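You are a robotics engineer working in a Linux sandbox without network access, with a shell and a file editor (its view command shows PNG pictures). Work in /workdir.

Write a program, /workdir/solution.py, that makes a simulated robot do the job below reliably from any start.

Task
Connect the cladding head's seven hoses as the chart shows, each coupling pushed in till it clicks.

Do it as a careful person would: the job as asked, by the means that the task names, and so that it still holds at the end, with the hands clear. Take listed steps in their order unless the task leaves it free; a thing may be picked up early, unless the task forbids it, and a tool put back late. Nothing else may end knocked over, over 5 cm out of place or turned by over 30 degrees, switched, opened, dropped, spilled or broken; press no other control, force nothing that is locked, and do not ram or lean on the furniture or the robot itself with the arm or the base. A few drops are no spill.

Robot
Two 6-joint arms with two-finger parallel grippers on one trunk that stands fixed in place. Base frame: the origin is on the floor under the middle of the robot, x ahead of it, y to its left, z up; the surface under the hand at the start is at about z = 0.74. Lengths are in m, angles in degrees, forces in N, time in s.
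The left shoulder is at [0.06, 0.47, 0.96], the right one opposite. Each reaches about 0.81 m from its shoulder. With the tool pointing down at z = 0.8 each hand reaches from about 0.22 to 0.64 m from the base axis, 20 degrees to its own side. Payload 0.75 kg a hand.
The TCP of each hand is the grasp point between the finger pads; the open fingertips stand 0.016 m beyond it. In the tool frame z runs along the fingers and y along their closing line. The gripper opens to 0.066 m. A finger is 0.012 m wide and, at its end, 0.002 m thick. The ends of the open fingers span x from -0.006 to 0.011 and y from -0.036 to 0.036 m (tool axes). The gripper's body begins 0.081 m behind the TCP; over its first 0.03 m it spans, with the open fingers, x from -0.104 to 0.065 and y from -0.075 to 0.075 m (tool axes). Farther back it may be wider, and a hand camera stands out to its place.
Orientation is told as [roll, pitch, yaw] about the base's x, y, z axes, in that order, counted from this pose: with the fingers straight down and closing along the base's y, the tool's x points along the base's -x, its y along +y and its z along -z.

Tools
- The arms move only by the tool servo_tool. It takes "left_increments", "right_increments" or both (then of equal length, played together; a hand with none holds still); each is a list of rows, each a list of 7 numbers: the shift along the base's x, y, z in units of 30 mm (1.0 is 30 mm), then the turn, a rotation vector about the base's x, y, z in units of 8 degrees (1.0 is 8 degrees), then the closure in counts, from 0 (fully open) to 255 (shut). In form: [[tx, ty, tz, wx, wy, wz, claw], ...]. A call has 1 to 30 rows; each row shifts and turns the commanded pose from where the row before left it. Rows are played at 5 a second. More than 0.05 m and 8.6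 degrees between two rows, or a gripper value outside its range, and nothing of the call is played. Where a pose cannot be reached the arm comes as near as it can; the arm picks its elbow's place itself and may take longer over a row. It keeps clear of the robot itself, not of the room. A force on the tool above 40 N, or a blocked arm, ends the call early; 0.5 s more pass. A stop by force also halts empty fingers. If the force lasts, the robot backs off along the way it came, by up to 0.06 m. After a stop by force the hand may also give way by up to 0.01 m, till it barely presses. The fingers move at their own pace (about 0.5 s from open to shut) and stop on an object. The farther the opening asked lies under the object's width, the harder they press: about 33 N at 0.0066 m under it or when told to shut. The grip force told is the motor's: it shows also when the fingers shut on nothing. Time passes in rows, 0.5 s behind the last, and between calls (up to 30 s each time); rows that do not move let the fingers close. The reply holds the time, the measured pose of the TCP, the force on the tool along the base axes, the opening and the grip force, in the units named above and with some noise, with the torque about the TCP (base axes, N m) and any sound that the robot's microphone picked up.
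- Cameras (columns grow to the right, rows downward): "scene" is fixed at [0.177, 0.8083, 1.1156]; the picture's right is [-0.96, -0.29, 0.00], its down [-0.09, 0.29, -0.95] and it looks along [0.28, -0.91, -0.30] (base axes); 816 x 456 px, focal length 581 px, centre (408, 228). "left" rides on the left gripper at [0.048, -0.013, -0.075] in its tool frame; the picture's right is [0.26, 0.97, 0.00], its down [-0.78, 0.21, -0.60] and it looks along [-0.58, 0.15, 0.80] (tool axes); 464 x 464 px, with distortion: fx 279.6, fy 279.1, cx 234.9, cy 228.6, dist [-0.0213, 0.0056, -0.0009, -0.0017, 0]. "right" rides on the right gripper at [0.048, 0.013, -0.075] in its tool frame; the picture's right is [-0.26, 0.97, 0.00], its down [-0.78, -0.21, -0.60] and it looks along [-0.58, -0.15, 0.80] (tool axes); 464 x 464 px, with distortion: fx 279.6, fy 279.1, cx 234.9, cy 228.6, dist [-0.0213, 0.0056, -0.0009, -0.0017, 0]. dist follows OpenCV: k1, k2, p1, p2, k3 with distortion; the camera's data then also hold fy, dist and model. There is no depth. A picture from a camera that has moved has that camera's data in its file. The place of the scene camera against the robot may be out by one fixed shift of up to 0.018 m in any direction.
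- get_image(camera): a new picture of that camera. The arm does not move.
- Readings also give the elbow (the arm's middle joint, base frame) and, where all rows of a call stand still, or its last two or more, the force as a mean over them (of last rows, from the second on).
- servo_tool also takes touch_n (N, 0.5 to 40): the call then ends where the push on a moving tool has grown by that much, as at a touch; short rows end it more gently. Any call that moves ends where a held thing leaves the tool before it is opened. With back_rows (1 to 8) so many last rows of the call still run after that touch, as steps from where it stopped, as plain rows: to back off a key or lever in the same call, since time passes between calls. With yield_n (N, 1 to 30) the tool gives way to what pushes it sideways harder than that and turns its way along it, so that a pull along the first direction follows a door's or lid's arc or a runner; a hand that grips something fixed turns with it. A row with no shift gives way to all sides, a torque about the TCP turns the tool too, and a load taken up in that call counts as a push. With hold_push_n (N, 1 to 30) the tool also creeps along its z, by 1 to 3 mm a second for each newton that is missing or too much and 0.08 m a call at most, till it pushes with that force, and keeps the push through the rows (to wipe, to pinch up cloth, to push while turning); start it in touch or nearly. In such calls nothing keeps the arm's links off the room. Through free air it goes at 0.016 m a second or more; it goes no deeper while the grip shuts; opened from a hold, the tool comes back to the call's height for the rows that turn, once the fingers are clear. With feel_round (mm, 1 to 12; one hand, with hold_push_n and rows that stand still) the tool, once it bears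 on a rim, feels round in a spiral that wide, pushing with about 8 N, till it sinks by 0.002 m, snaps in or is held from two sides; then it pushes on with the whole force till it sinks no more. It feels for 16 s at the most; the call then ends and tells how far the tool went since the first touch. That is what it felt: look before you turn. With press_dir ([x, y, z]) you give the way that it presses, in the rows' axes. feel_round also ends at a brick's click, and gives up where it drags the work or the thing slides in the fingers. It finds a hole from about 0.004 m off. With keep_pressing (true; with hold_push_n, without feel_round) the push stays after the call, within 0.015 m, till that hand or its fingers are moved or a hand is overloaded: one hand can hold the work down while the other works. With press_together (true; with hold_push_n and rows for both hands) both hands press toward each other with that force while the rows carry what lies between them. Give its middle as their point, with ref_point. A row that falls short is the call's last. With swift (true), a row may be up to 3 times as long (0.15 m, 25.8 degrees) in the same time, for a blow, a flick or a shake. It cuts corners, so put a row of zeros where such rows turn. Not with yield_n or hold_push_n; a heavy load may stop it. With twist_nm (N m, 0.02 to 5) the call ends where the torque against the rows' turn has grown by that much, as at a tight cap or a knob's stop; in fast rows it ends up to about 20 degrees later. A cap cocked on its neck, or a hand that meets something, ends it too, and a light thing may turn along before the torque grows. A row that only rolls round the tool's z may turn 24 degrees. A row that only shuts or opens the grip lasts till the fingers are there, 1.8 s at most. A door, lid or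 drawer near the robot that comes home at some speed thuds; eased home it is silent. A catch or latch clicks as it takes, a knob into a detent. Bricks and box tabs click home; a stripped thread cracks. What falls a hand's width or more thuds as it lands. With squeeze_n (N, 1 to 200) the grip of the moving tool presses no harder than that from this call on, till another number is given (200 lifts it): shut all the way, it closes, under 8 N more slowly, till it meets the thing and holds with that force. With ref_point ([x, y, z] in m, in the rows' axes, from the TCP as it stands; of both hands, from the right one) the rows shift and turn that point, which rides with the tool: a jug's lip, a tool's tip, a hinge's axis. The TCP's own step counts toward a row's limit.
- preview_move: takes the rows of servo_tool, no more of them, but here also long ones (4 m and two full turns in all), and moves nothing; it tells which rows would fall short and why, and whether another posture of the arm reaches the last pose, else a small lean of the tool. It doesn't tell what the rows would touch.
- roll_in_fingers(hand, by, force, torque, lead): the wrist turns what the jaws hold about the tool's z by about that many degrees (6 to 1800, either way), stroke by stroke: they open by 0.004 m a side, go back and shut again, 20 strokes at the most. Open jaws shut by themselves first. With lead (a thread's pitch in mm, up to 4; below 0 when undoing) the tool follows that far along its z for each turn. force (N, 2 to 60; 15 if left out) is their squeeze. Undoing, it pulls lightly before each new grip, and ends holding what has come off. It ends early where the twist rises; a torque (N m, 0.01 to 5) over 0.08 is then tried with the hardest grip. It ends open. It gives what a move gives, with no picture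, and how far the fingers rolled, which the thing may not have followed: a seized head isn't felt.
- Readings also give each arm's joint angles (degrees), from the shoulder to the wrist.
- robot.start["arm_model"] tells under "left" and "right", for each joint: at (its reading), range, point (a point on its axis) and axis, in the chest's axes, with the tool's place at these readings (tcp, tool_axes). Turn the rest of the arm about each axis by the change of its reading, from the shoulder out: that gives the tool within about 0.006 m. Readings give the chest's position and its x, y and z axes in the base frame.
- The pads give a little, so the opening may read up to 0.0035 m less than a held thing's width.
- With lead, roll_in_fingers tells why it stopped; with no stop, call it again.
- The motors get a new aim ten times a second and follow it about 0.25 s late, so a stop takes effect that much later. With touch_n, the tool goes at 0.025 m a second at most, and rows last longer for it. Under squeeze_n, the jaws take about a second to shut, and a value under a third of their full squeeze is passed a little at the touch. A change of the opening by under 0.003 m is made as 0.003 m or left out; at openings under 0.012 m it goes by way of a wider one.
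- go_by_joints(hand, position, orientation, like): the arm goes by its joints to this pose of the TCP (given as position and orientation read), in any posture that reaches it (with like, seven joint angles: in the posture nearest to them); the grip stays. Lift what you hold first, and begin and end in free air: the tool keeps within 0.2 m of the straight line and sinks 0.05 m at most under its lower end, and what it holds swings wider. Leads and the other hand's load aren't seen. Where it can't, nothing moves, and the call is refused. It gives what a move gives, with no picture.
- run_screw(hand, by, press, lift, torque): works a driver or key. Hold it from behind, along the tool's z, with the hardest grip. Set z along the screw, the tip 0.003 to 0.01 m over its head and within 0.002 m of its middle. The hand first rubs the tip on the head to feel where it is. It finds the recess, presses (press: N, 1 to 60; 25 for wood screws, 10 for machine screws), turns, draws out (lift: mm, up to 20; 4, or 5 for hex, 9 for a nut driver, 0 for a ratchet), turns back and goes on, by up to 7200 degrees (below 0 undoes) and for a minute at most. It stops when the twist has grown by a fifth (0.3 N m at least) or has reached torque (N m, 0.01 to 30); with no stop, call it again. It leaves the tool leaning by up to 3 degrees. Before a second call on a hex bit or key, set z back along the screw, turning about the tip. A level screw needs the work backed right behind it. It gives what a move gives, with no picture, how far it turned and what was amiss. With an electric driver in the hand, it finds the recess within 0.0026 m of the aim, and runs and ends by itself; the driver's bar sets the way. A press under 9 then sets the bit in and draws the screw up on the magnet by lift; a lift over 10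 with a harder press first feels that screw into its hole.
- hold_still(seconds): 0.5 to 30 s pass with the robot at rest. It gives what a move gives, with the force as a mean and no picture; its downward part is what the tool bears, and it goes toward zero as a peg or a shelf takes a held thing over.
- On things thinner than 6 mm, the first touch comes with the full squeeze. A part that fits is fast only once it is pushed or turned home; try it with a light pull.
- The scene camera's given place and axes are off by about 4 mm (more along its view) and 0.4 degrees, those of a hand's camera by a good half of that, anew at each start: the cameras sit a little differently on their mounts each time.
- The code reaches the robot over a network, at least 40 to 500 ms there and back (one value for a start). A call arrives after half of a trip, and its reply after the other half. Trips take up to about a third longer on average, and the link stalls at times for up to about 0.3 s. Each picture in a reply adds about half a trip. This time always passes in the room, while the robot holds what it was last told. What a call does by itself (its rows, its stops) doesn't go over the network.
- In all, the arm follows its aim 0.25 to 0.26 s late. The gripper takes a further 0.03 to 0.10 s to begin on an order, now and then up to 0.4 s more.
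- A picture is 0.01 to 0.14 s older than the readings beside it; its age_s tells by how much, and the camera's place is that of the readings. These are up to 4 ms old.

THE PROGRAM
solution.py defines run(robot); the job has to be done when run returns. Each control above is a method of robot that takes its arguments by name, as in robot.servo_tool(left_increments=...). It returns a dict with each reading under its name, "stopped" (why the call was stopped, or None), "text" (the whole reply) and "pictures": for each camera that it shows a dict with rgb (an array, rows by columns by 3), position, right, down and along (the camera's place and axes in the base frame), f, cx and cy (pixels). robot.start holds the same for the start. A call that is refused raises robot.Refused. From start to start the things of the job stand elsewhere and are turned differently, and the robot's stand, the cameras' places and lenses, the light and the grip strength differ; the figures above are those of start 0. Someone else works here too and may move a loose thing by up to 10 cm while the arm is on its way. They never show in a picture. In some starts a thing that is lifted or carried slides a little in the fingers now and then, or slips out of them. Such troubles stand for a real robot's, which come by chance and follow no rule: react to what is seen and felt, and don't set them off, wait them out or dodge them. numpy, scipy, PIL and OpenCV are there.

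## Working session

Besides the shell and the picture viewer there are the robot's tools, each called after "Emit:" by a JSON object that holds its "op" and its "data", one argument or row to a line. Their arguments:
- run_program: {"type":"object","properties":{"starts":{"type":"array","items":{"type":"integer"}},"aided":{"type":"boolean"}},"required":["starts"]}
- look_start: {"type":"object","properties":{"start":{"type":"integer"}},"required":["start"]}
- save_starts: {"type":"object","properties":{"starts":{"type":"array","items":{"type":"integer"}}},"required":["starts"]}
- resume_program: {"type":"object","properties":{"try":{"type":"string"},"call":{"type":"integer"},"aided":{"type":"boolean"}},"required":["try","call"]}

Start 0 reads:
clock: 0.0
left_position: [0.3224, 0.1452, 1.0532]
left_orientation: [0.8, 0.6, -0.1]
left_force: [0.2, -0.4, 0.4]
left_wrist_torque: [0.0, 0.03, 0.01]
left_gripper_width: 0.0661
left_gripper_force: 0.0
left_joint angles: [51.1, 12.1, 0.0, 75.6, 0.0, 93.3, 50.9]
left_elbow: [0.136, 0.376, 1.241]
right_position: [0.3217, -0.1447, 1.0599]
right_orientation: [-0.7, 0.6, 0.2]
right_force: [-0.1, 0.0, -0.1]
right_wrist_torque: [0.01, -0.01, -0.02]
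right_gripper_width: 0.0661
right_gripper_force: 0.1
right_joint angles: [51.2, 12.2, 0.0, 74.2, 0.0, 94.6, 50.9]
right_elbow: [0.1359, -0.3748, 1.241]
chest position: [-0.0001, -0.0, 0.96]
chest axes: [[1.0, 0.0, 0.0], [0.0, 1.0, 0.0], [0.0, 0.0, 1.0]]
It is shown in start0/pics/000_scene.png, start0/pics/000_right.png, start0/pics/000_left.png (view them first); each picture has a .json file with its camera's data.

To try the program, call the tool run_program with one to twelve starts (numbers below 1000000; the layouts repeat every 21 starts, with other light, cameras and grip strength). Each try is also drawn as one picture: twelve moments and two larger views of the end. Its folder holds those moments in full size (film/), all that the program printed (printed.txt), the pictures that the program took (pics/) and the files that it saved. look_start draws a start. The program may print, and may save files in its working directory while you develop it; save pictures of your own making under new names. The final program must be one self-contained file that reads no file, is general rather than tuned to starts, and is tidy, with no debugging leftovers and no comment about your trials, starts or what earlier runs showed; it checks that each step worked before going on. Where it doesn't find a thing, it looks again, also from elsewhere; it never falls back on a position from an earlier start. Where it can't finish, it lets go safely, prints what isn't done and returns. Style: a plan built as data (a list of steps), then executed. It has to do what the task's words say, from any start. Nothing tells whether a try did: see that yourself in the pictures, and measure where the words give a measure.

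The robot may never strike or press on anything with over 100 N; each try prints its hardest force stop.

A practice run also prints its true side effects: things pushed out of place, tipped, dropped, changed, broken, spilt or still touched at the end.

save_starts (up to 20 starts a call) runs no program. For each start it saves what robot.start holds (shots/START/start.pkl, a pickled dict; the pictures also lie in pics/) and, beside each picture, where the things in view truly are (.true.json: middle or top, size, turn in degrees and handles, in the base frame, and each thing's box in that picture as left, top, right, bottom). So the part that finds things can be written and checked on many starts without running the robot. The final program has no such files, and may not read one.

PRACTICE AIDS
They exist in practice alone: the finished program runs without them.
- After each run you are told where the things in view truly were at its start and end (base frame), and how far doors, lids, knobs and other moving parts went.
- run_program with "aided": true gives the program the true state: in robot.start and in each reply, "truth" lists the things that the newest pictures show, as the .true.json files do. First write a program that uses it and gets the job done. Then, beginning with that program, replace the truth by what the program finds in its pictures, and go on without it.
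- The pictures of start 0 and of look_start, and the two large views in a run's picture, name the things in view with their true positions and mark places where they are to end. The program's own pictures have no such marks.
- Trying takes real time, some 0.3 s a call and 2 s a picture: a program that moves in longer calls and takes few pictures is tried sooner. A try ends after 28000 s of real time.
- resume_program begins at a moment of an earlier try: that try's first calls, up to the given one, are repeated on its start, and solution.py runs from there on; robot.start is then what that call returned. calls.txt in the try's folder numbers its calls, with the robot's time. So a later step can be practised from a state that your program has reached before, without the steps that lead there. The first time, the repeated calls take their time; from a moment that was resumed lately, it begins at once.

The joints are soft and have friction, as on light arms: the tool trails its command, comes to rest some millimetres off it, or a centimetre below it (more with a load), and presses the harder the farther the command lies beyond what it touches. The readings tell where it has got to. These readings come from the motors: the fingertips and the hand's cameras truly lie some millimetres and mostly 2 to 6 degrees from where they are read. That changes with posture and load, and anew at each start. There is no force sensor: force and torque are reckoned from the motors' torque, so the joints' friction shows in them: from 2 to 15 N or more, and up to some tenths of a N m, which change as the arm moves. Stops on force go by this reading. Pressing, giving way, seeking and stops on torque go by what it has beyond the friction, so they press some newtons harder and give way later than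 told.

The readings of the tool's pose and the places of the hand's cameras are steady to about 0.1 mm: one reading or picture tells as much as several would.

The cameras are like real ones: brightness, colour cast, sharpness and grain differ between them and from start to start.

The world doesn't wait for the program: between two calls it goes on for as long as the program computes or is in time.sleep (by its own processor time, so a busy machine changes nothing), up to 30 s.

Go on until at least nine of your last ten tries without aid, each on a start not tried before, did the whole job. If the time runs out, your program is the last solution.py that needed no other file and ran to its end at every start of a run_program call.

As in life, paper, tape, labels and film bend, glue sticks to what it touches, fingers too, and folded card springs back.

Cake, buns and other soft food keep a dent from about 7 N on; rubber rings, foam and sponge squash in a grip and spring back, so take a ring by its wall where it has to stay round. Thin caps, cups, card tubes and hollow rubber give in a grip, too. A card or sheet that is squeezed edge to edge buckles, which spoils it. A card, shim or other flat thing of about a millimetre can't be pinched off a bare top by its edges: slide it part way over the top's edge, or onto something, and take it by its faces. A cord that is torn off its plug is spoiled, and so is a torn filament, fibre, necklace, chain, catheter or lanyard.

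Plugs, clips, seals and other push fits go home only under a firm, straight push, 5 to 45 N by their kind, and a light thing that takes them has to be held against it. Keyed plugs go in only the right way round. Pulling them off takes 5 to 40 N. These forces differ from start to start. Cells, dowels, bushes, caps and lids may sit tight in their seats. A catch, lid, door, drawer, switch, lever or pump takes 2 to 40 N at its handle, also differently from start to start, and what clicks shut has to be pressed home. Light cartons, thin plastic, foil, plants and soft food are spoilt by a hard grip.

```bash
cd /workdir; ls -laR . | head -50; cat start0/pics/*.json; nproc; free -g; python3 -V; pip list 2>/dev/null
```

```text
.:
total 16
drwxr-xr-x  4 agent agent 4096 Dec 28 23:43 .
drwxr-xr-x 22 root  root  4096 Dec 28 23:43 ..
drwxr-xr-x  2 agent agent 4096 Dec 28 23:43 pics
drwxr-xr-x  3 agent agent 4096 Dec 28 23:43 start0

./pics:
total 8
drwxr-xr-x 2 agent agent 4096 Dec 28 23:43 .
drwxr-xr-x 4 agent agent 4096 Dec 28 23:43 ..

./start0:
total 12
drwxr-xr-x 3 agent agent 4096 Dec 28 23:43 .
drwxr-xr-x 4 agent agent 4096 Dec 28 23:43 ..
drwxr-xr-x 2 agent agent 4096 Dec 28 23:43 pics

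./start0/pics:
total 1324
drwxr-xr-x 2 agent agent   4096 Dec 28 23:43 .
drwxr-xr-x 3 agent agent   4096 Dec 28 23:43 ..
-rw-r--r-- 1 agent agent    276 Jan  1  1970 000_left.json
-rw-r--r-- 1 agent agent 370369 Jan  1  1970 000_left.png
-rw-r--r-- 1 agent agent    280 Jan  1  1970 000_right.json
-rw-r--r-- 1 agent agent 335446 Jan  1  1970 000_right.png
-rw-r--r-- 1 agent agent    197 Jan  1  1970 000_scene.json
-rw-r--r-- 1 agent agent 624774 Jan  1  1970 000_scene.png
{"position": [0.2749, 0.1327, 1.1281], "right": [-0.2528, 0.9674, 0.015], "down": [0.7813, 0.1951, 0.593], "along": [0.5706, 0.1616, -0.8052], "f": 279.6, "cx": 234.9, "cy": 228.6, "fy": 279.1, "dist": [-0.0213, 0.0056, -0.0009, -0.0017, 0], "model": "radial", "age_s": 0.038}{"position": [0.2751, -0.1311, 1.1349], "right": [0.2536, 0.9672, -0.0144], "down": [0.7816, -0.1962, 0.5921], "along": [0.5699, -0.1614, -0.8057], "f": 279.6, "cx": 234.9, "cy": 228.6, "fy": 279.1, "dist": [-0.0213, 0.0056, -0.0009, -0.0017, 0], "model": "radial", "age_s": 0.04}{"position": [0.177, 0.8083, 1.1156], "right": [-0.9569, -0.2905, 0.0], "down": [-0.0866, 0.2851, -0.9546], "along": [0.2773, -0.9134, -0.298], "f": 580.6, "cx": 408.0, "cy": 228.0, "age_s": 0.026}2
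               total        used        free      shared  buff/cache   available
Mem:               3           0           3           0           0           3
Swap:              0           0           0
Python 3.13.15
```

View /workdir/start0/pics/000_scene.png

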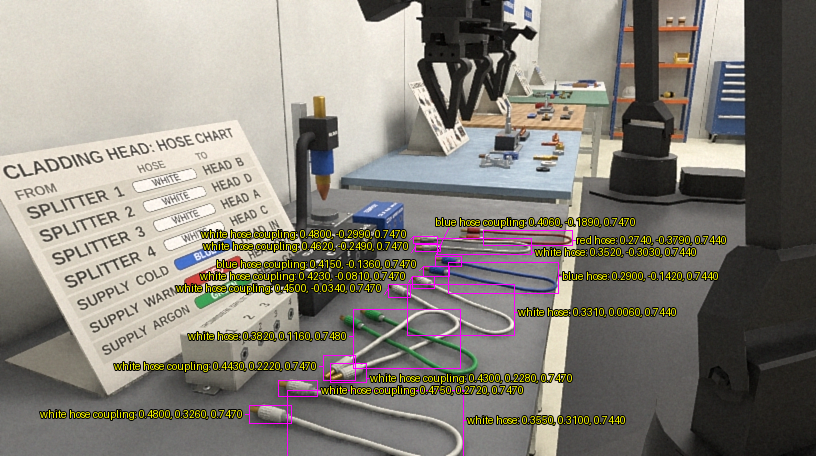

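View /workdir/start0/pics/000_right.png

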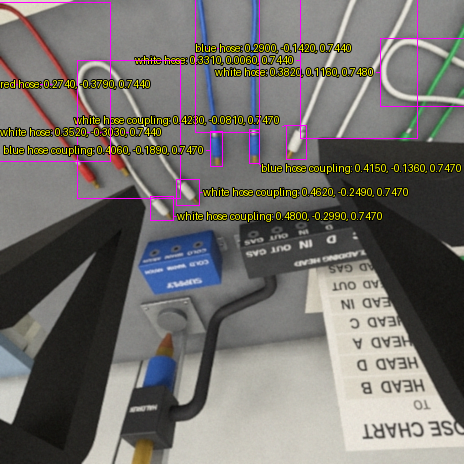

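View /workdir/start0/pics/000_left.png

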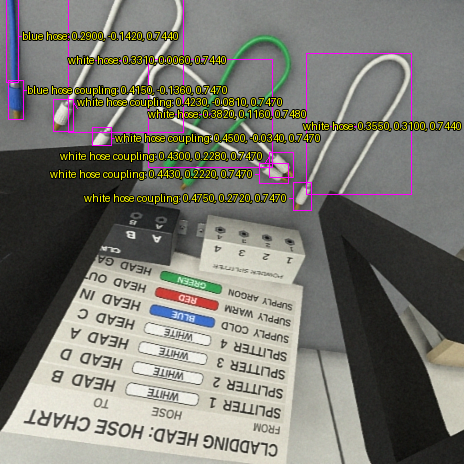

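Emit:
{"op": "save_starts", "data": {
  "starts": [0,1,2,3,4,5,6,7,8,9,10,11,12,13,14,15,16,17,18,19]
}}

```text
shots/0: start.pkl, pics/000_scene.true.json, pics/000_right.true.json, pics/000_left.true.json
shots/1: start.pkl, pics/000_scene.true.json, pics/000_right.true.json, pics/000_left.true.json
shots/2: start.pkl, pics/000_scene.true.json, pics/000_right.true.json, pics/000_left.true.json
shots/3: start.pkl, pics/000_scene.true.json, pics/000_right.true.json, pics/000_left.true.json
shots/4: start.pkl, pics/000_scene.true.json, pics/000_right.true.json, pics/000_left.true.json
shots/5: start.pkl, pics/000_scene.true.json, pics/000_right.true.json, pics/000_left.true.json
shots/6: start.pkl, pics/000_scene.true.json, pics/000_right.true.json, pics/000_left.true.json
shots/7: start.pkl, pics/000_scene.true.json, pics/000_right.true.json, pics/000_left.true.json
shots/8: start.pkl, pics/000_scene.true.json, pics/000_right.true.json, pics/000_left.true.json
shots/9: start.pkl, pics/000_scene.true.json, pics/000_right.true.json, pics/000_left.true.json
shots/10: start.pkl, pics/000_scene.true.json, pics/000_right.true.json, pics/000_left.true.json
shots/11: start.pkl, pics/000_scene.true.json, pics/000_right.true.json, pics/000_left.true.json
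shots/12: start.pkl, pics/000_scene.true.json, pics/000_right.true.json, pics/000_left.true.json
shots/13: start.pkl, pics/000_scene.true.json, pics/000_right.true.json, pics/000_left.true.json
shots/14: start.pkl, pics/000_scene.true.json, pics/000_right.true.json, pics/000_left.true.json
shots/15: start.pkl, pics/000_scene.true.json, pics/000_right.true.json, pics/000_left.true.json
shots/16: start.pkl, pics/000_scene.true.json, pics/000_right.true.json, pics/000_left.true.json
shots/17: start.pkl, pics/000_scene.true.json, pics/000_right.true.json, pics/000_left.true.json
shots/18: start.pkl, pics/000_scene.true.json, pics/000_right.true.json, pics/000_left.true.json
shots/19: start.pkl, pics/000_scene.true.json, pics/000_right.true.json, pics/000_left.true.json
```

```bash
cd /workdir; ls -R shots | head -40; python3 -c "
import numpy, scipy, cv2, PIL
print(numpy.__version__, scipy.__version__, cv2.__version__, PIL.__version__)"; python3 -c "import matplotlib" ; python3 -c "import torch"; python3 -c "import mujoco"; python3 -c "import sklearn"; which gcc g++ cc; fc-list | head
```

```text
shots:
0
1
10
11
12
13
14
15
16
17
18
19
2
3
4
5
6
7
8
9

shots/0:
pics
start.pkl

shots/0/pics:
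000_left.json
000_left.png
000_left.true.json
000_right.json
000_right.png
000_right.true.json
000_scene.json
000_scene.png
000_scene.true.json

shots/1:
pics
start.pkl
2.3.5 1.16.1 4.12.0 12.3.0Traceback (most recent call last):
  File "<string>", line 1, in <module>
    import matplotlib
ModuleNotFoundError: No module named 'matplotlib'
Traceback (most recent call last):
  File "<string>", line 1, in <module>
    import torch
ModuleNotFoundError: No module named 'torch'
Traceback (most recent call last):
  File "<string>", line 1, in <module>
    import sklearn
ModuleNotFoundError: No module named 'sklearn'
which: no gcc in (/usr/local/sbin:/usr/local/bin:/usr/sbin:/usr/bin:/sbin:/bin)
which: no g++ in (/usr/local/sbin:/usr/local/bin:/usr/sbin:/usr/bin:/sbin:/bin)
which: no cc in (/usr/local/sbin:/usr/local/bin:/usr/sbin:/usr/bin:/sbin:/bin)
bash: fc-list: command not found
```

```bash
cd /workdir; cat shots/0/pics/000_scene.true.json | python3 -c "
import json,sys
d=json.load(sys.stdin)
print(type(d))
for t in (d if isinstance(d,list) else d.items()): print(t)
"; python3 -c "
import pickle
d=pickle.load(open('shots/0/start.pkl','rb'))
for k,v in d.items():
    if k=='pictures':
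        for c,p in v.items(): print(c,{a:(b if a!='rgb' else b.shape) for a,b in p.items()})
    else: print(k,':',v)
"
```

```text
<class 'dict'>
('time_s', 0.0)
('things', [{'name': 'white hose', 'centre': [0.355, 0.31, 0.744], 'corners': [[0.279, 0.296, 0.743], [0.449, 0.274, 0.747], [0.454, 0.328, 0.747], [0.281, 0.34, 0.743]], 'top_z': 0.747, 'box': [287, 390, 463, 456]}, {'name': 'white hose coupling', 'centre': [0.48, 0.326, 0.747], 'size': [0.014, 0.014, 0.042], 'yaw': -95.0, 'tilt': 90, 'foot_top_z': [0.74, 0.754], 'box': [249, 405, 291, 423]}, {'name': 'white hose coupling', 'centre': [0.475, 0.272, 0.747], 'size': [0.014, 0.014, 0.042], 'yaw': -95.0, 'tilt': 90, 'foot_top_z': [0.74, 0.754], 'box': [278, 380, 317, 396]}, {'name': 'white hose', 'centre': [0.382, 0.116, 0.748], 'corners': [[0.329, 0.056, 0.744], [0.362, 0.037, 0.751], [0.434, 0.198, 0.75], [0.415, 0.207, 0.747]], 'top_z': 0.754, 'box': [353, 309, 460, 368]}, {'name': 'white hose coupling', 'centre': [0.43, 0.228, 0.747], 'size': [0.014, 0.014, 0.042], 'yaw': -33.0, 'tilt': 90, 'foot_top_z': [0.739, 0.755], 'box': [330, 363, 366, 382]}, {'name': 'white hose coupling', 'centre': [0.443, 0.222, 0.747], 'size': [0.014, 0.014, 0.042], 'yaw': -21.0, 'tilt': 85, 'foot_top_z': [0.737, 0.758], 'box': [323, 355, 355, 380]}, {'name': 'white hose', 'centre': [0.331, 0.006, 0.744], 'corners': [[0.256, 0.027, 0.743], [0.4, -0.067, 0.747], [0.428, -0.021, 0.747], [0.278, 0.065, 0.743]], 'top_z': 0.747, 'box': [407, 284, 514, 335]}, {'name': 'white hose coupling', 'centre': [0.45, -0.034, 0.747], 'size': [0.014, 0.014, 0.042], 'yaw': -121.0, 'tilt': 90, 'foot_top_z': [0.74, 0.754], 'box': [388, 284, 410, 297]}, {'name': 'white hose coupling', 'centre': [0.423, -0.081, 0.747], 'size': [0.014, 0.014, 0.042], 'yaw':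 -121.0, 'tilt': 90, 'foot_top_z': [0.74, 0.754], 'box': [412, 276, 434, 288]}, {'name': 'white hose', 'centre': [0.352, -0.303, 0.744], 'corners': [[0.27, -0.297, 0.743], [0.28, -0.334, 0.743], [0.456, -0.308, 0.747], [0.438, -0.257, 0.747]], 'top_z': 0.747, 'box': [437, 238, 531, 254]}, {'name': 'white hose coupling', 'centre': [0.462, -0.249, 0.747], 'size': [0.014, 0.014, 0.042], 'yaw': -70.0, 'tilt': 90, 'foot_top_z': [0.74, 0.754], 'box': [415, 244, 440, 251]}, {'name': 'white hose coupling', 'centre': [0.48, -0.299, 0.747], 'size': [0.014, 0.014, 0.042], 'yaw': -70.0, 'tilt': 90, 'foot_top_z': [0.74, 0.754], 'box': [413, 236, 437, 243]}, {'name': 'blue hose', 'centre': [0.29, -0.142, 0.744], 'corners': [[0.21, -0.151, 0.743], [0.38, -0.185, 0.747], [0.39, -0.132, 0.747], [0.214, -0.112, 0.743]], 'top_z': 0.747, 'box': [448, 262, 558, 293]}, {'name': 'blue hose coupling', 'centre': [0.415, -0.136, 0.747], 'size': [0.014, 0.014, 0.042], 'yaw': -100.0, 'tilt': 90, 'foot_top_z': [0.74, 0.754], 'box': [423, 266, 449, 276]}, {'name': 'blue hose coupling', 'centre': [0.406, -0.189, 0.747], 'size': [0.014, 0.014, 0.042], 'yaw': -100.0, 'tilt': 90, 'foot_top_z': [0.74, 0.754], 'box': [435, 256, 461, 266]}, {'name': 'red hose', 'centre': [0.274, -0.379, 0.744], 'corners': [[0.196, -0.37, 0.743], [0.202, -0.414, 0.743], [0.374, -0.39, 0.747], [0.365, -0.337, 0.747]], 'top_z': 0.747, 'box': [483, 230, 572, 245]}])
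stopped : None
text : clock: 0.0
left_position: [0.3224, 0.1452, 1.0532]
left_orientation: [0.8, 0.6, -0.1]
left_force: [0.2, -0.4, 0.4]
left_wrist_torque: [0.0, 0.03, 0.01]
left_gripper_width: 0.0661
left_gripper_force: 0.0
left_joint angles: [51.1, 12.1, 0.0, 75.6, 0.0, 93.3, 50.9]
left_elbow: [0.136, 0.376, 1.241]
right_position: [0.3217, -0.1447, 1.0599]
right_orientation: [-0.7, 0.6, 0.2]
right_force: [-0.1, 0.0, -0.1]
right_wrist_torque: [0.01, -0.01, -0.02]
right_gripper_width: 0.0661
right_gripper_force: 0.1
right_joint angles: [51.2, 12.2, 0.0, 74.2, 0.0, 94.6, 50.9]
right_elbow: [0.1359, -0.3748, 1.241]
chest position: [-0.0001, -0.0, 0.96]
chest axes: [[1.0, 0.0, 0.0], [0.0, 1.0, 0.0], [0.0, 0.0, 1.0]]
clock : 0.0
left_position : [0.3224, 0.1452, 1.0532]
left_orientation : [0.8, 0.6, -0.1]
left_force : [0.2, -0.4, 0.4]
left_wrist_torque : [0.0, 0.03, 0.01]
left_gripper_width : 0.0661
left_gripper_force : 0.0
left_joint angles : [51.1, 12.1, 0.0, 75.6, 0.0, 93.3, 50.9]
left_elbow : [0.136, 0.376, 1.241]
right_position : [0.3217, -0.1447, 1.0599]
right_orientation : [-0.7, 0.6, 0.2]
right_force : [-0.1, 0.0, -0.1]
right_wrist_torque : [0.01, -0.01, -0.02]
right_gripper_width : 0.0661
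right_gripper_force : 0.1
right_joint angles : [51.2, 12.2, 0.0, 74.2, 0.0, 94.6, 50.9]
right_elbow : [0.1359, -0.3748, 1.241]
chest position : [-0.0001, -0.0, 0.96]
chest axes : [[1.0, 0.0, 0.0], [0.0, 1.0, 0.0], [0.0, 0.0, 1.0]]
scene {'position': array([0.177 , 0.8083, 1.1156]), 'right': array([-0.9569, -0.2905,  0.    ]), 'down': array([-0.0866,  0.2851, -0.9546]), 'along': array([ 0.2773, -0.9134, -0.298 ]), 'f': 580.6, 'cx': 408.0, 'cy': 228.0, 'age_s': 0.026, 'rgb': (456, 816, 3)}
right {'position': array([ 0.2751, -0.1311,  1.1349]), 'right': array([ 0.2536,  0.9672, -0.0144]), 'down': array([ 0.7816, -0.1962,  0.5921]), 'along': array([ 0.5699, -0.1614, -0.8057]), 'f': 279.6, 'cx': 234.9, 'cy': 228.6, 'fy': 279.1, 'dist': array([-0.0213,  0.0056, -0.0009, -0.0017,  0.    ]), 'model': 'radial', 'age_s': 0.04, 'rgb': (464, 464, 3)}
left {'position': array([0.2749, 0.1327, 1.1281]), 'right': array([-0.2528,  0.9674,  0.015 ]), 'down': array([0.7813, 0.1951, 0.593 ]), 'along': array([ 0.5706,  0.1616, -0.8052]), 'f': 279.6, 'cx': 234.9, 'cy': 228.6, 'fy': 279.1, 'dist': array([-0.0213,  0.0056, -0.0009, -0.0017,  0.    ]), 'model': 'radial', 'age_s': 0.038, 'rgb': (464, 464, 3)}
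arm_model : {'left': {'at': [51.07, 12.1, 0.0, 75.6, -0.01, 93.27, 50.89], 'range': [[-175.0, 175.0], [-104.0, 70.0], [0.0, 0.0], [2.0, 178.0], [-175.0, 175.0], [-105.0, 126.0], [-175.0, 175.0]], 'point': [[0.06, 0.47, -0.048], [0.06, 0.47, 0.0], [0.06, 0.47, 0.0], [0.1361, 0.3758, 0.2809], [0.2617, 0.2204, 0.2889], [0.3245, 0.1426, 0.2929], [0.3234, 0.144, 0.1882]], 'axis': [[0.0, 0.0, -1.0], [0.7779, 0.6284, 0.0], [0.0, 0.0, 0.0], [0.7779, 0.6284, 0.0], [-0.6279, 0.7772, -0.0402], [0.7779, 0.6284, 0.0001], [0.0105, -0.0132, 0.9999]], 'slides': [False, False, False, False, False, False, False], 'tcp': [0.3225, 0.1453, 0.0932], 'tool_axes': [[-1.0, 0.0022, 0.0098], [0.0023, 0.9999, 0.0131], [-0.0097, 0.0132, -0.9999]]}, 'right': {'at': [51.17, 12.19, 0.0, 74.17, 0.05, 94.61, 50.91], 'range': [[-175.0, 175.0], [-104.0, 70.0], [0.0, 0.0], [2.0, 178.0], [-175.0, 175.0], [-105.0, 126.0], [-175.0, 175.0]], 'point': [[0.06, -0.47, -0.0481], [0.06, -0.47, 0.0], [0.06, -0.47, 0.0], [0.1362, -0.3753, 0.2807], [0.2614, -0.2198, 0.2934], [0.324, -0.1421, 0.2997], [0.3228, -0.1434, 0.195]], 'axis': [[0.0, 0.0, 1.0], [-0.779, 0.627, 0.0], [0.0, 0.0, 0.0], [-0.779, 0.627, 0.0], [0.6258, 0.7774, 0.0635], [-0.779, 0.627, 0.0008], [-0.0113, -0.0128, -0.9999]], 'slides': [False, False, False, False, False, False, False], 'tcp': [0.3218, -0.1446, 0.1], 'tool_axes': [[-0.9999, -0.0036, 0.0105], [-0.0038, 0.9999, -0.0127], [-0.0105, -0.0128, -0.9999]]}}
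```

```bash
cd /workdir; mkdir -p tmp; cat > mont.py <<'E'
import cv2,sys,numpy as np
def mont(files,out,cols,scale=1):
    ims=[cv2.imread(f) if isinstance(f,str) else f for f in files]
    ims=[cv2.resize(i,None,fx=scale,fy=scale,interpolation=cv2.INTER_CUBIC if scale>1 else cv2.INTER_AREA) for i in ims]
    h=max(i.shape[0] for i in ims);w=max(i.shape[1] for i in ims)
    rows=(len(ims)+cols-1)//cols
    M=np.zeros((rows*h,cols*w,3),np.uint8)
    for k,i in enumerate(ims): M[k//cols*h:k//cols*h+i.shape[0],k%cols*w:k%cols*w+i.shape[1]]=i
    cv2.imwrite(out,M)
if __name__=='__main__':
    mont(sys.argv[4:],sys.argv[1],int(sys.argv[2]),float(sys.argv[3]))
E
python3 mont.py tmp/a.png 2 2 shots/0/pics/000_left.png shots/0/pics/000_right.png; python3 mont.py tmp/b.png 1 2 shots/0/pics/000_scene.png;python3 mont.py tmp/c.png 2 1 shots/{1,2,3,4,5,6}/pics/000_scene.png
```

```text
(no output)
```

View /workdir/tmp/a.png

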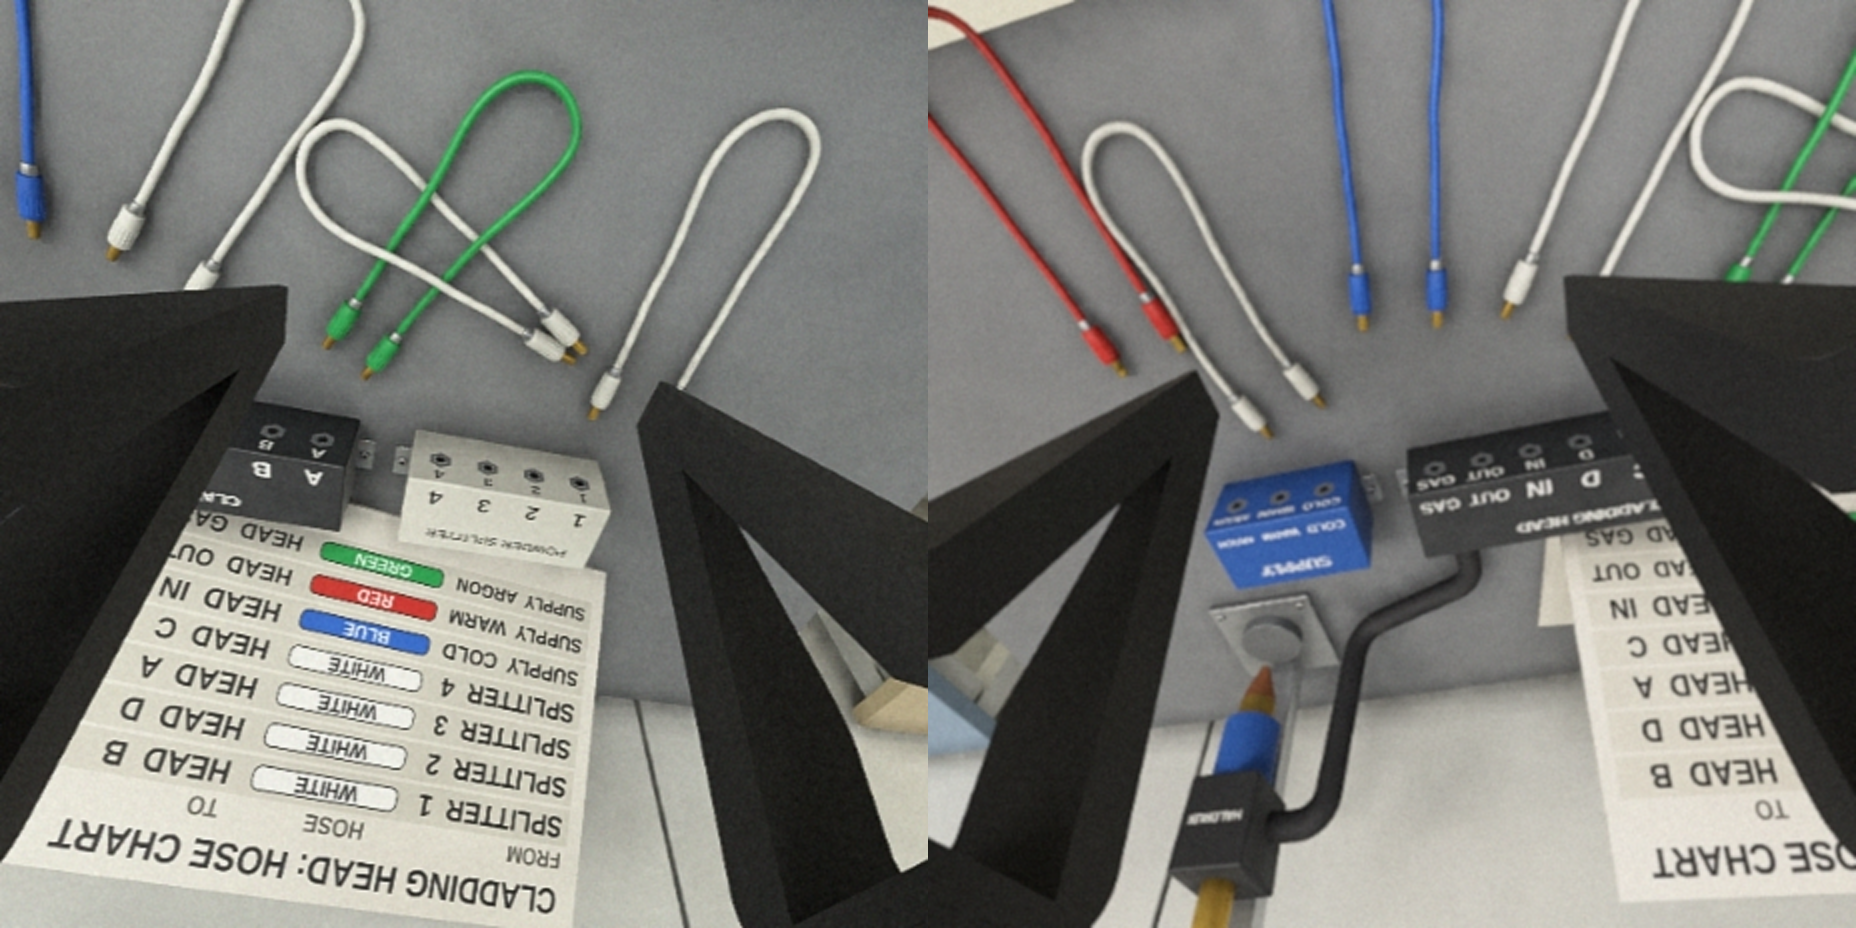

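View /workdir/tmp/b.png

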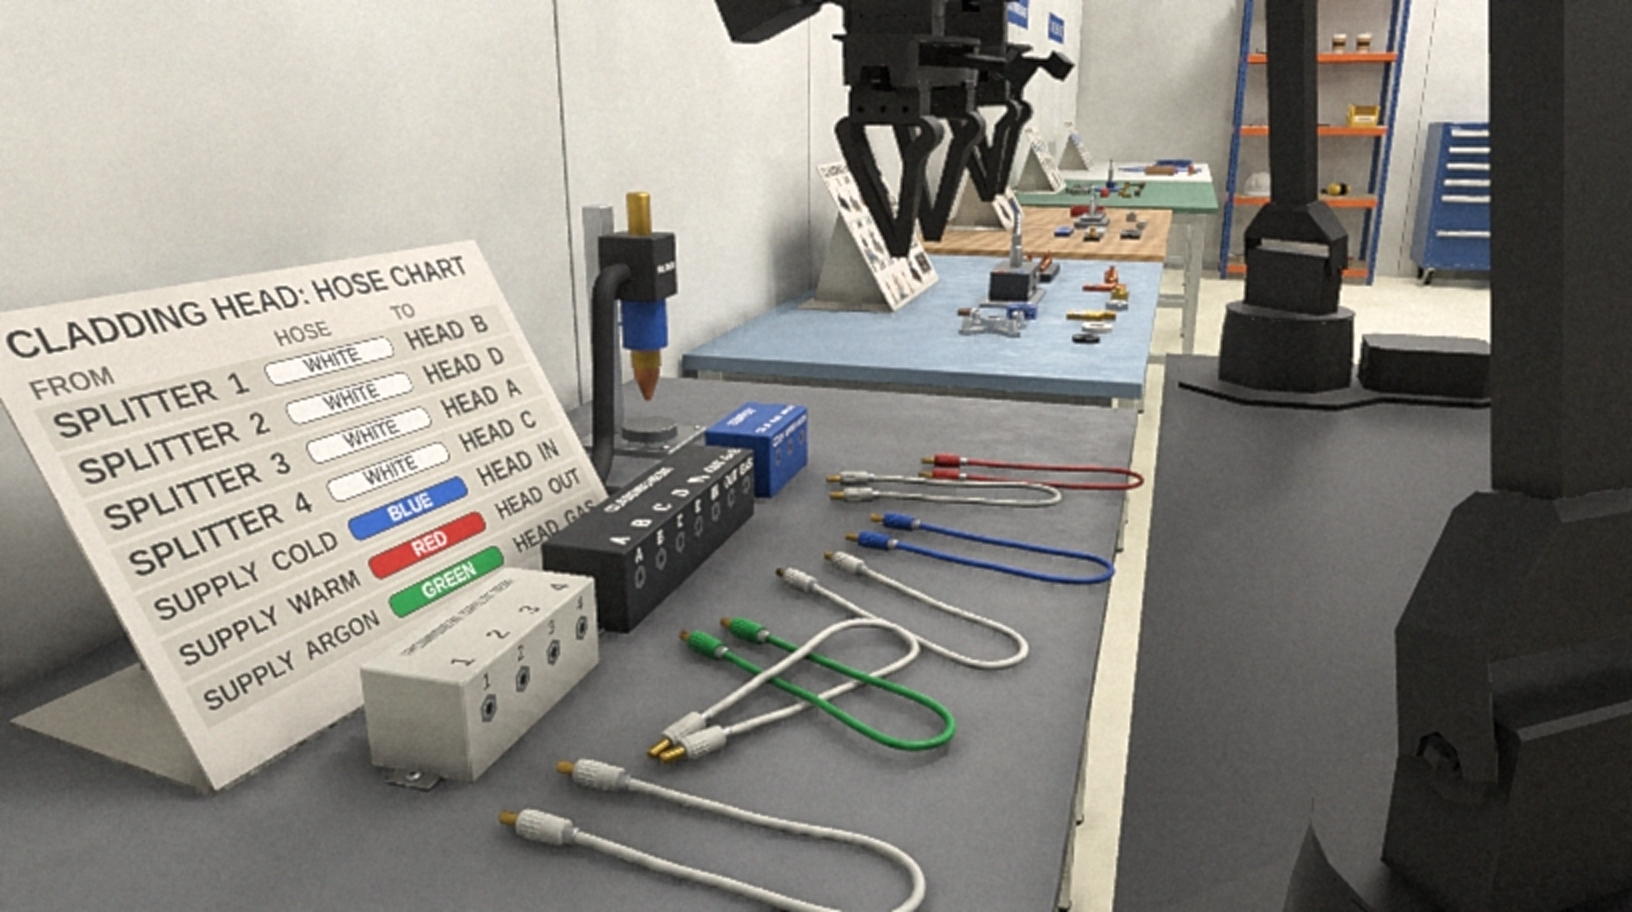

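View /workdir/tmp/c.png

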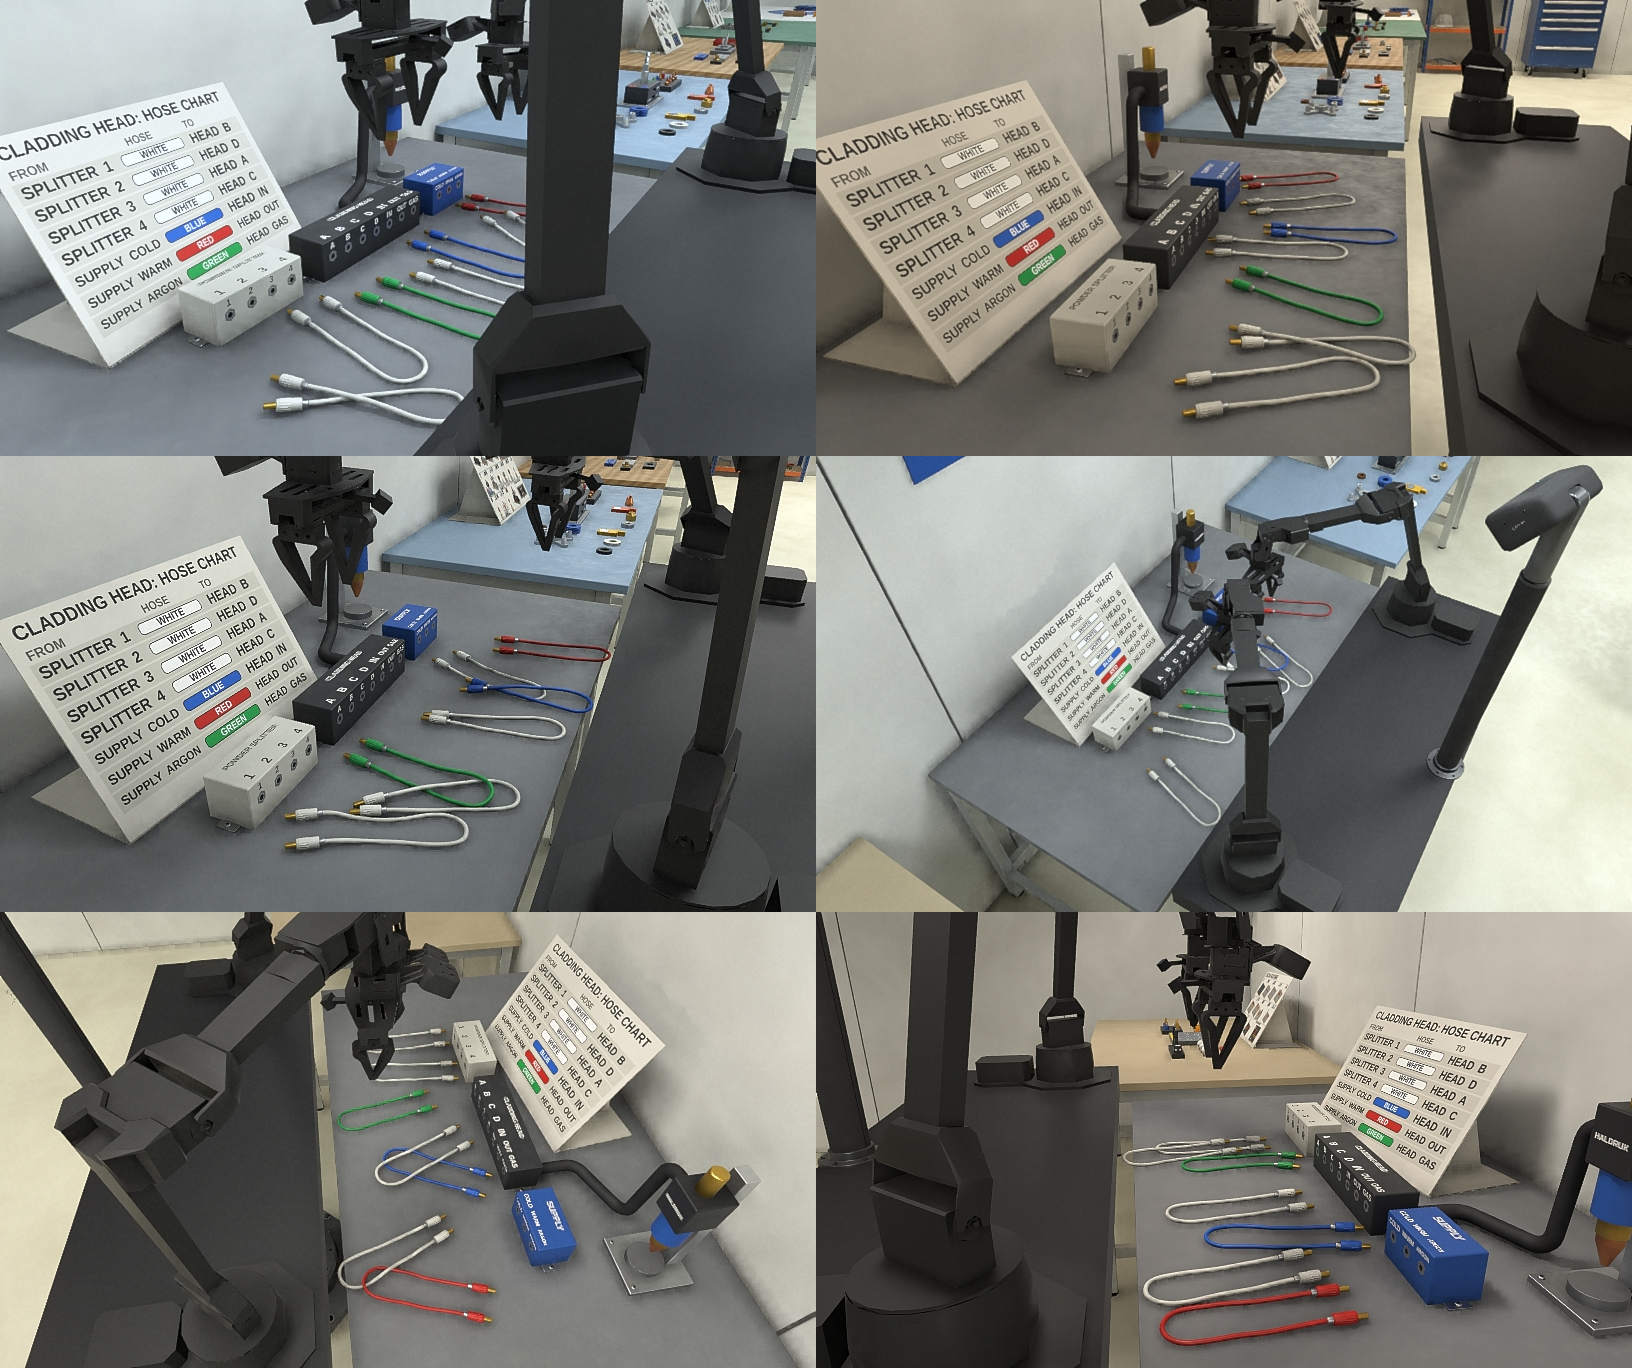

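Emit:
{"op": "save_starts", "data": {
  "starts": [20,21,22,42,1001,5003]
}}

```text
shots/20: start.pkl, pics/000_scene.true.json, pics/000_right.true.json, pics/000_left.true.json
shots/21: start.pkl, pics/000_scene.true.json, pics/000_right.true.json, pics/000_left.true.json
shots/22: start.pkl, pics/000_scene.true.json, pics/000_right.true.json, pics/000_left.true.json
shots/42: start.pkl, pics/000_scene.true.json, pics/000_right.true.json, pics/000_left.true.json
shots/1001: start.pkl, pics/000_scene.true.json, pics/000_right.true.json, pics/000_left.true.json
shots/5003: start.pkl, pics/000_scene.true.json, pics/000_right.true.json, pics/000_left.true.json
```

```bash
cd /workdir; python3 mont.py tmp/c.png 2 1 shots/{7,8,9,10,11,12,13,14}/pics/000_scene.png;python3 mont.py tmp/d.png 2 1 shots/{15,16,17,18,19,20,21,42}/pics/000_scene.png
python3 - <<'E'
import json,glob,collections
names=collections.Counter()
for f in glob.glob('shots/*/pics/*.true.json'):
    d=json.load(open(f))
    for t in d['things']: names[t['name']]+=1
print(names)
for c in ['left','right']:
    d=json.load(open(f'shots/0/pics/000_{c}.true.json'))
    print(d.keys(),len(d['things']))
    for t in d['things']:
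        if 'hose' not in t['name']: print(t)
E
```

```text
Counter({'white hose coupling': 621, 'white hose': 312, 'blue hose coupling': 156, 'blue hose': 78, 'red hose': 78, 'red hose coupling': 3})
dict_keys(['time_s', 'things']) 16
dict_keys(['time_s', 'things']) 16
```

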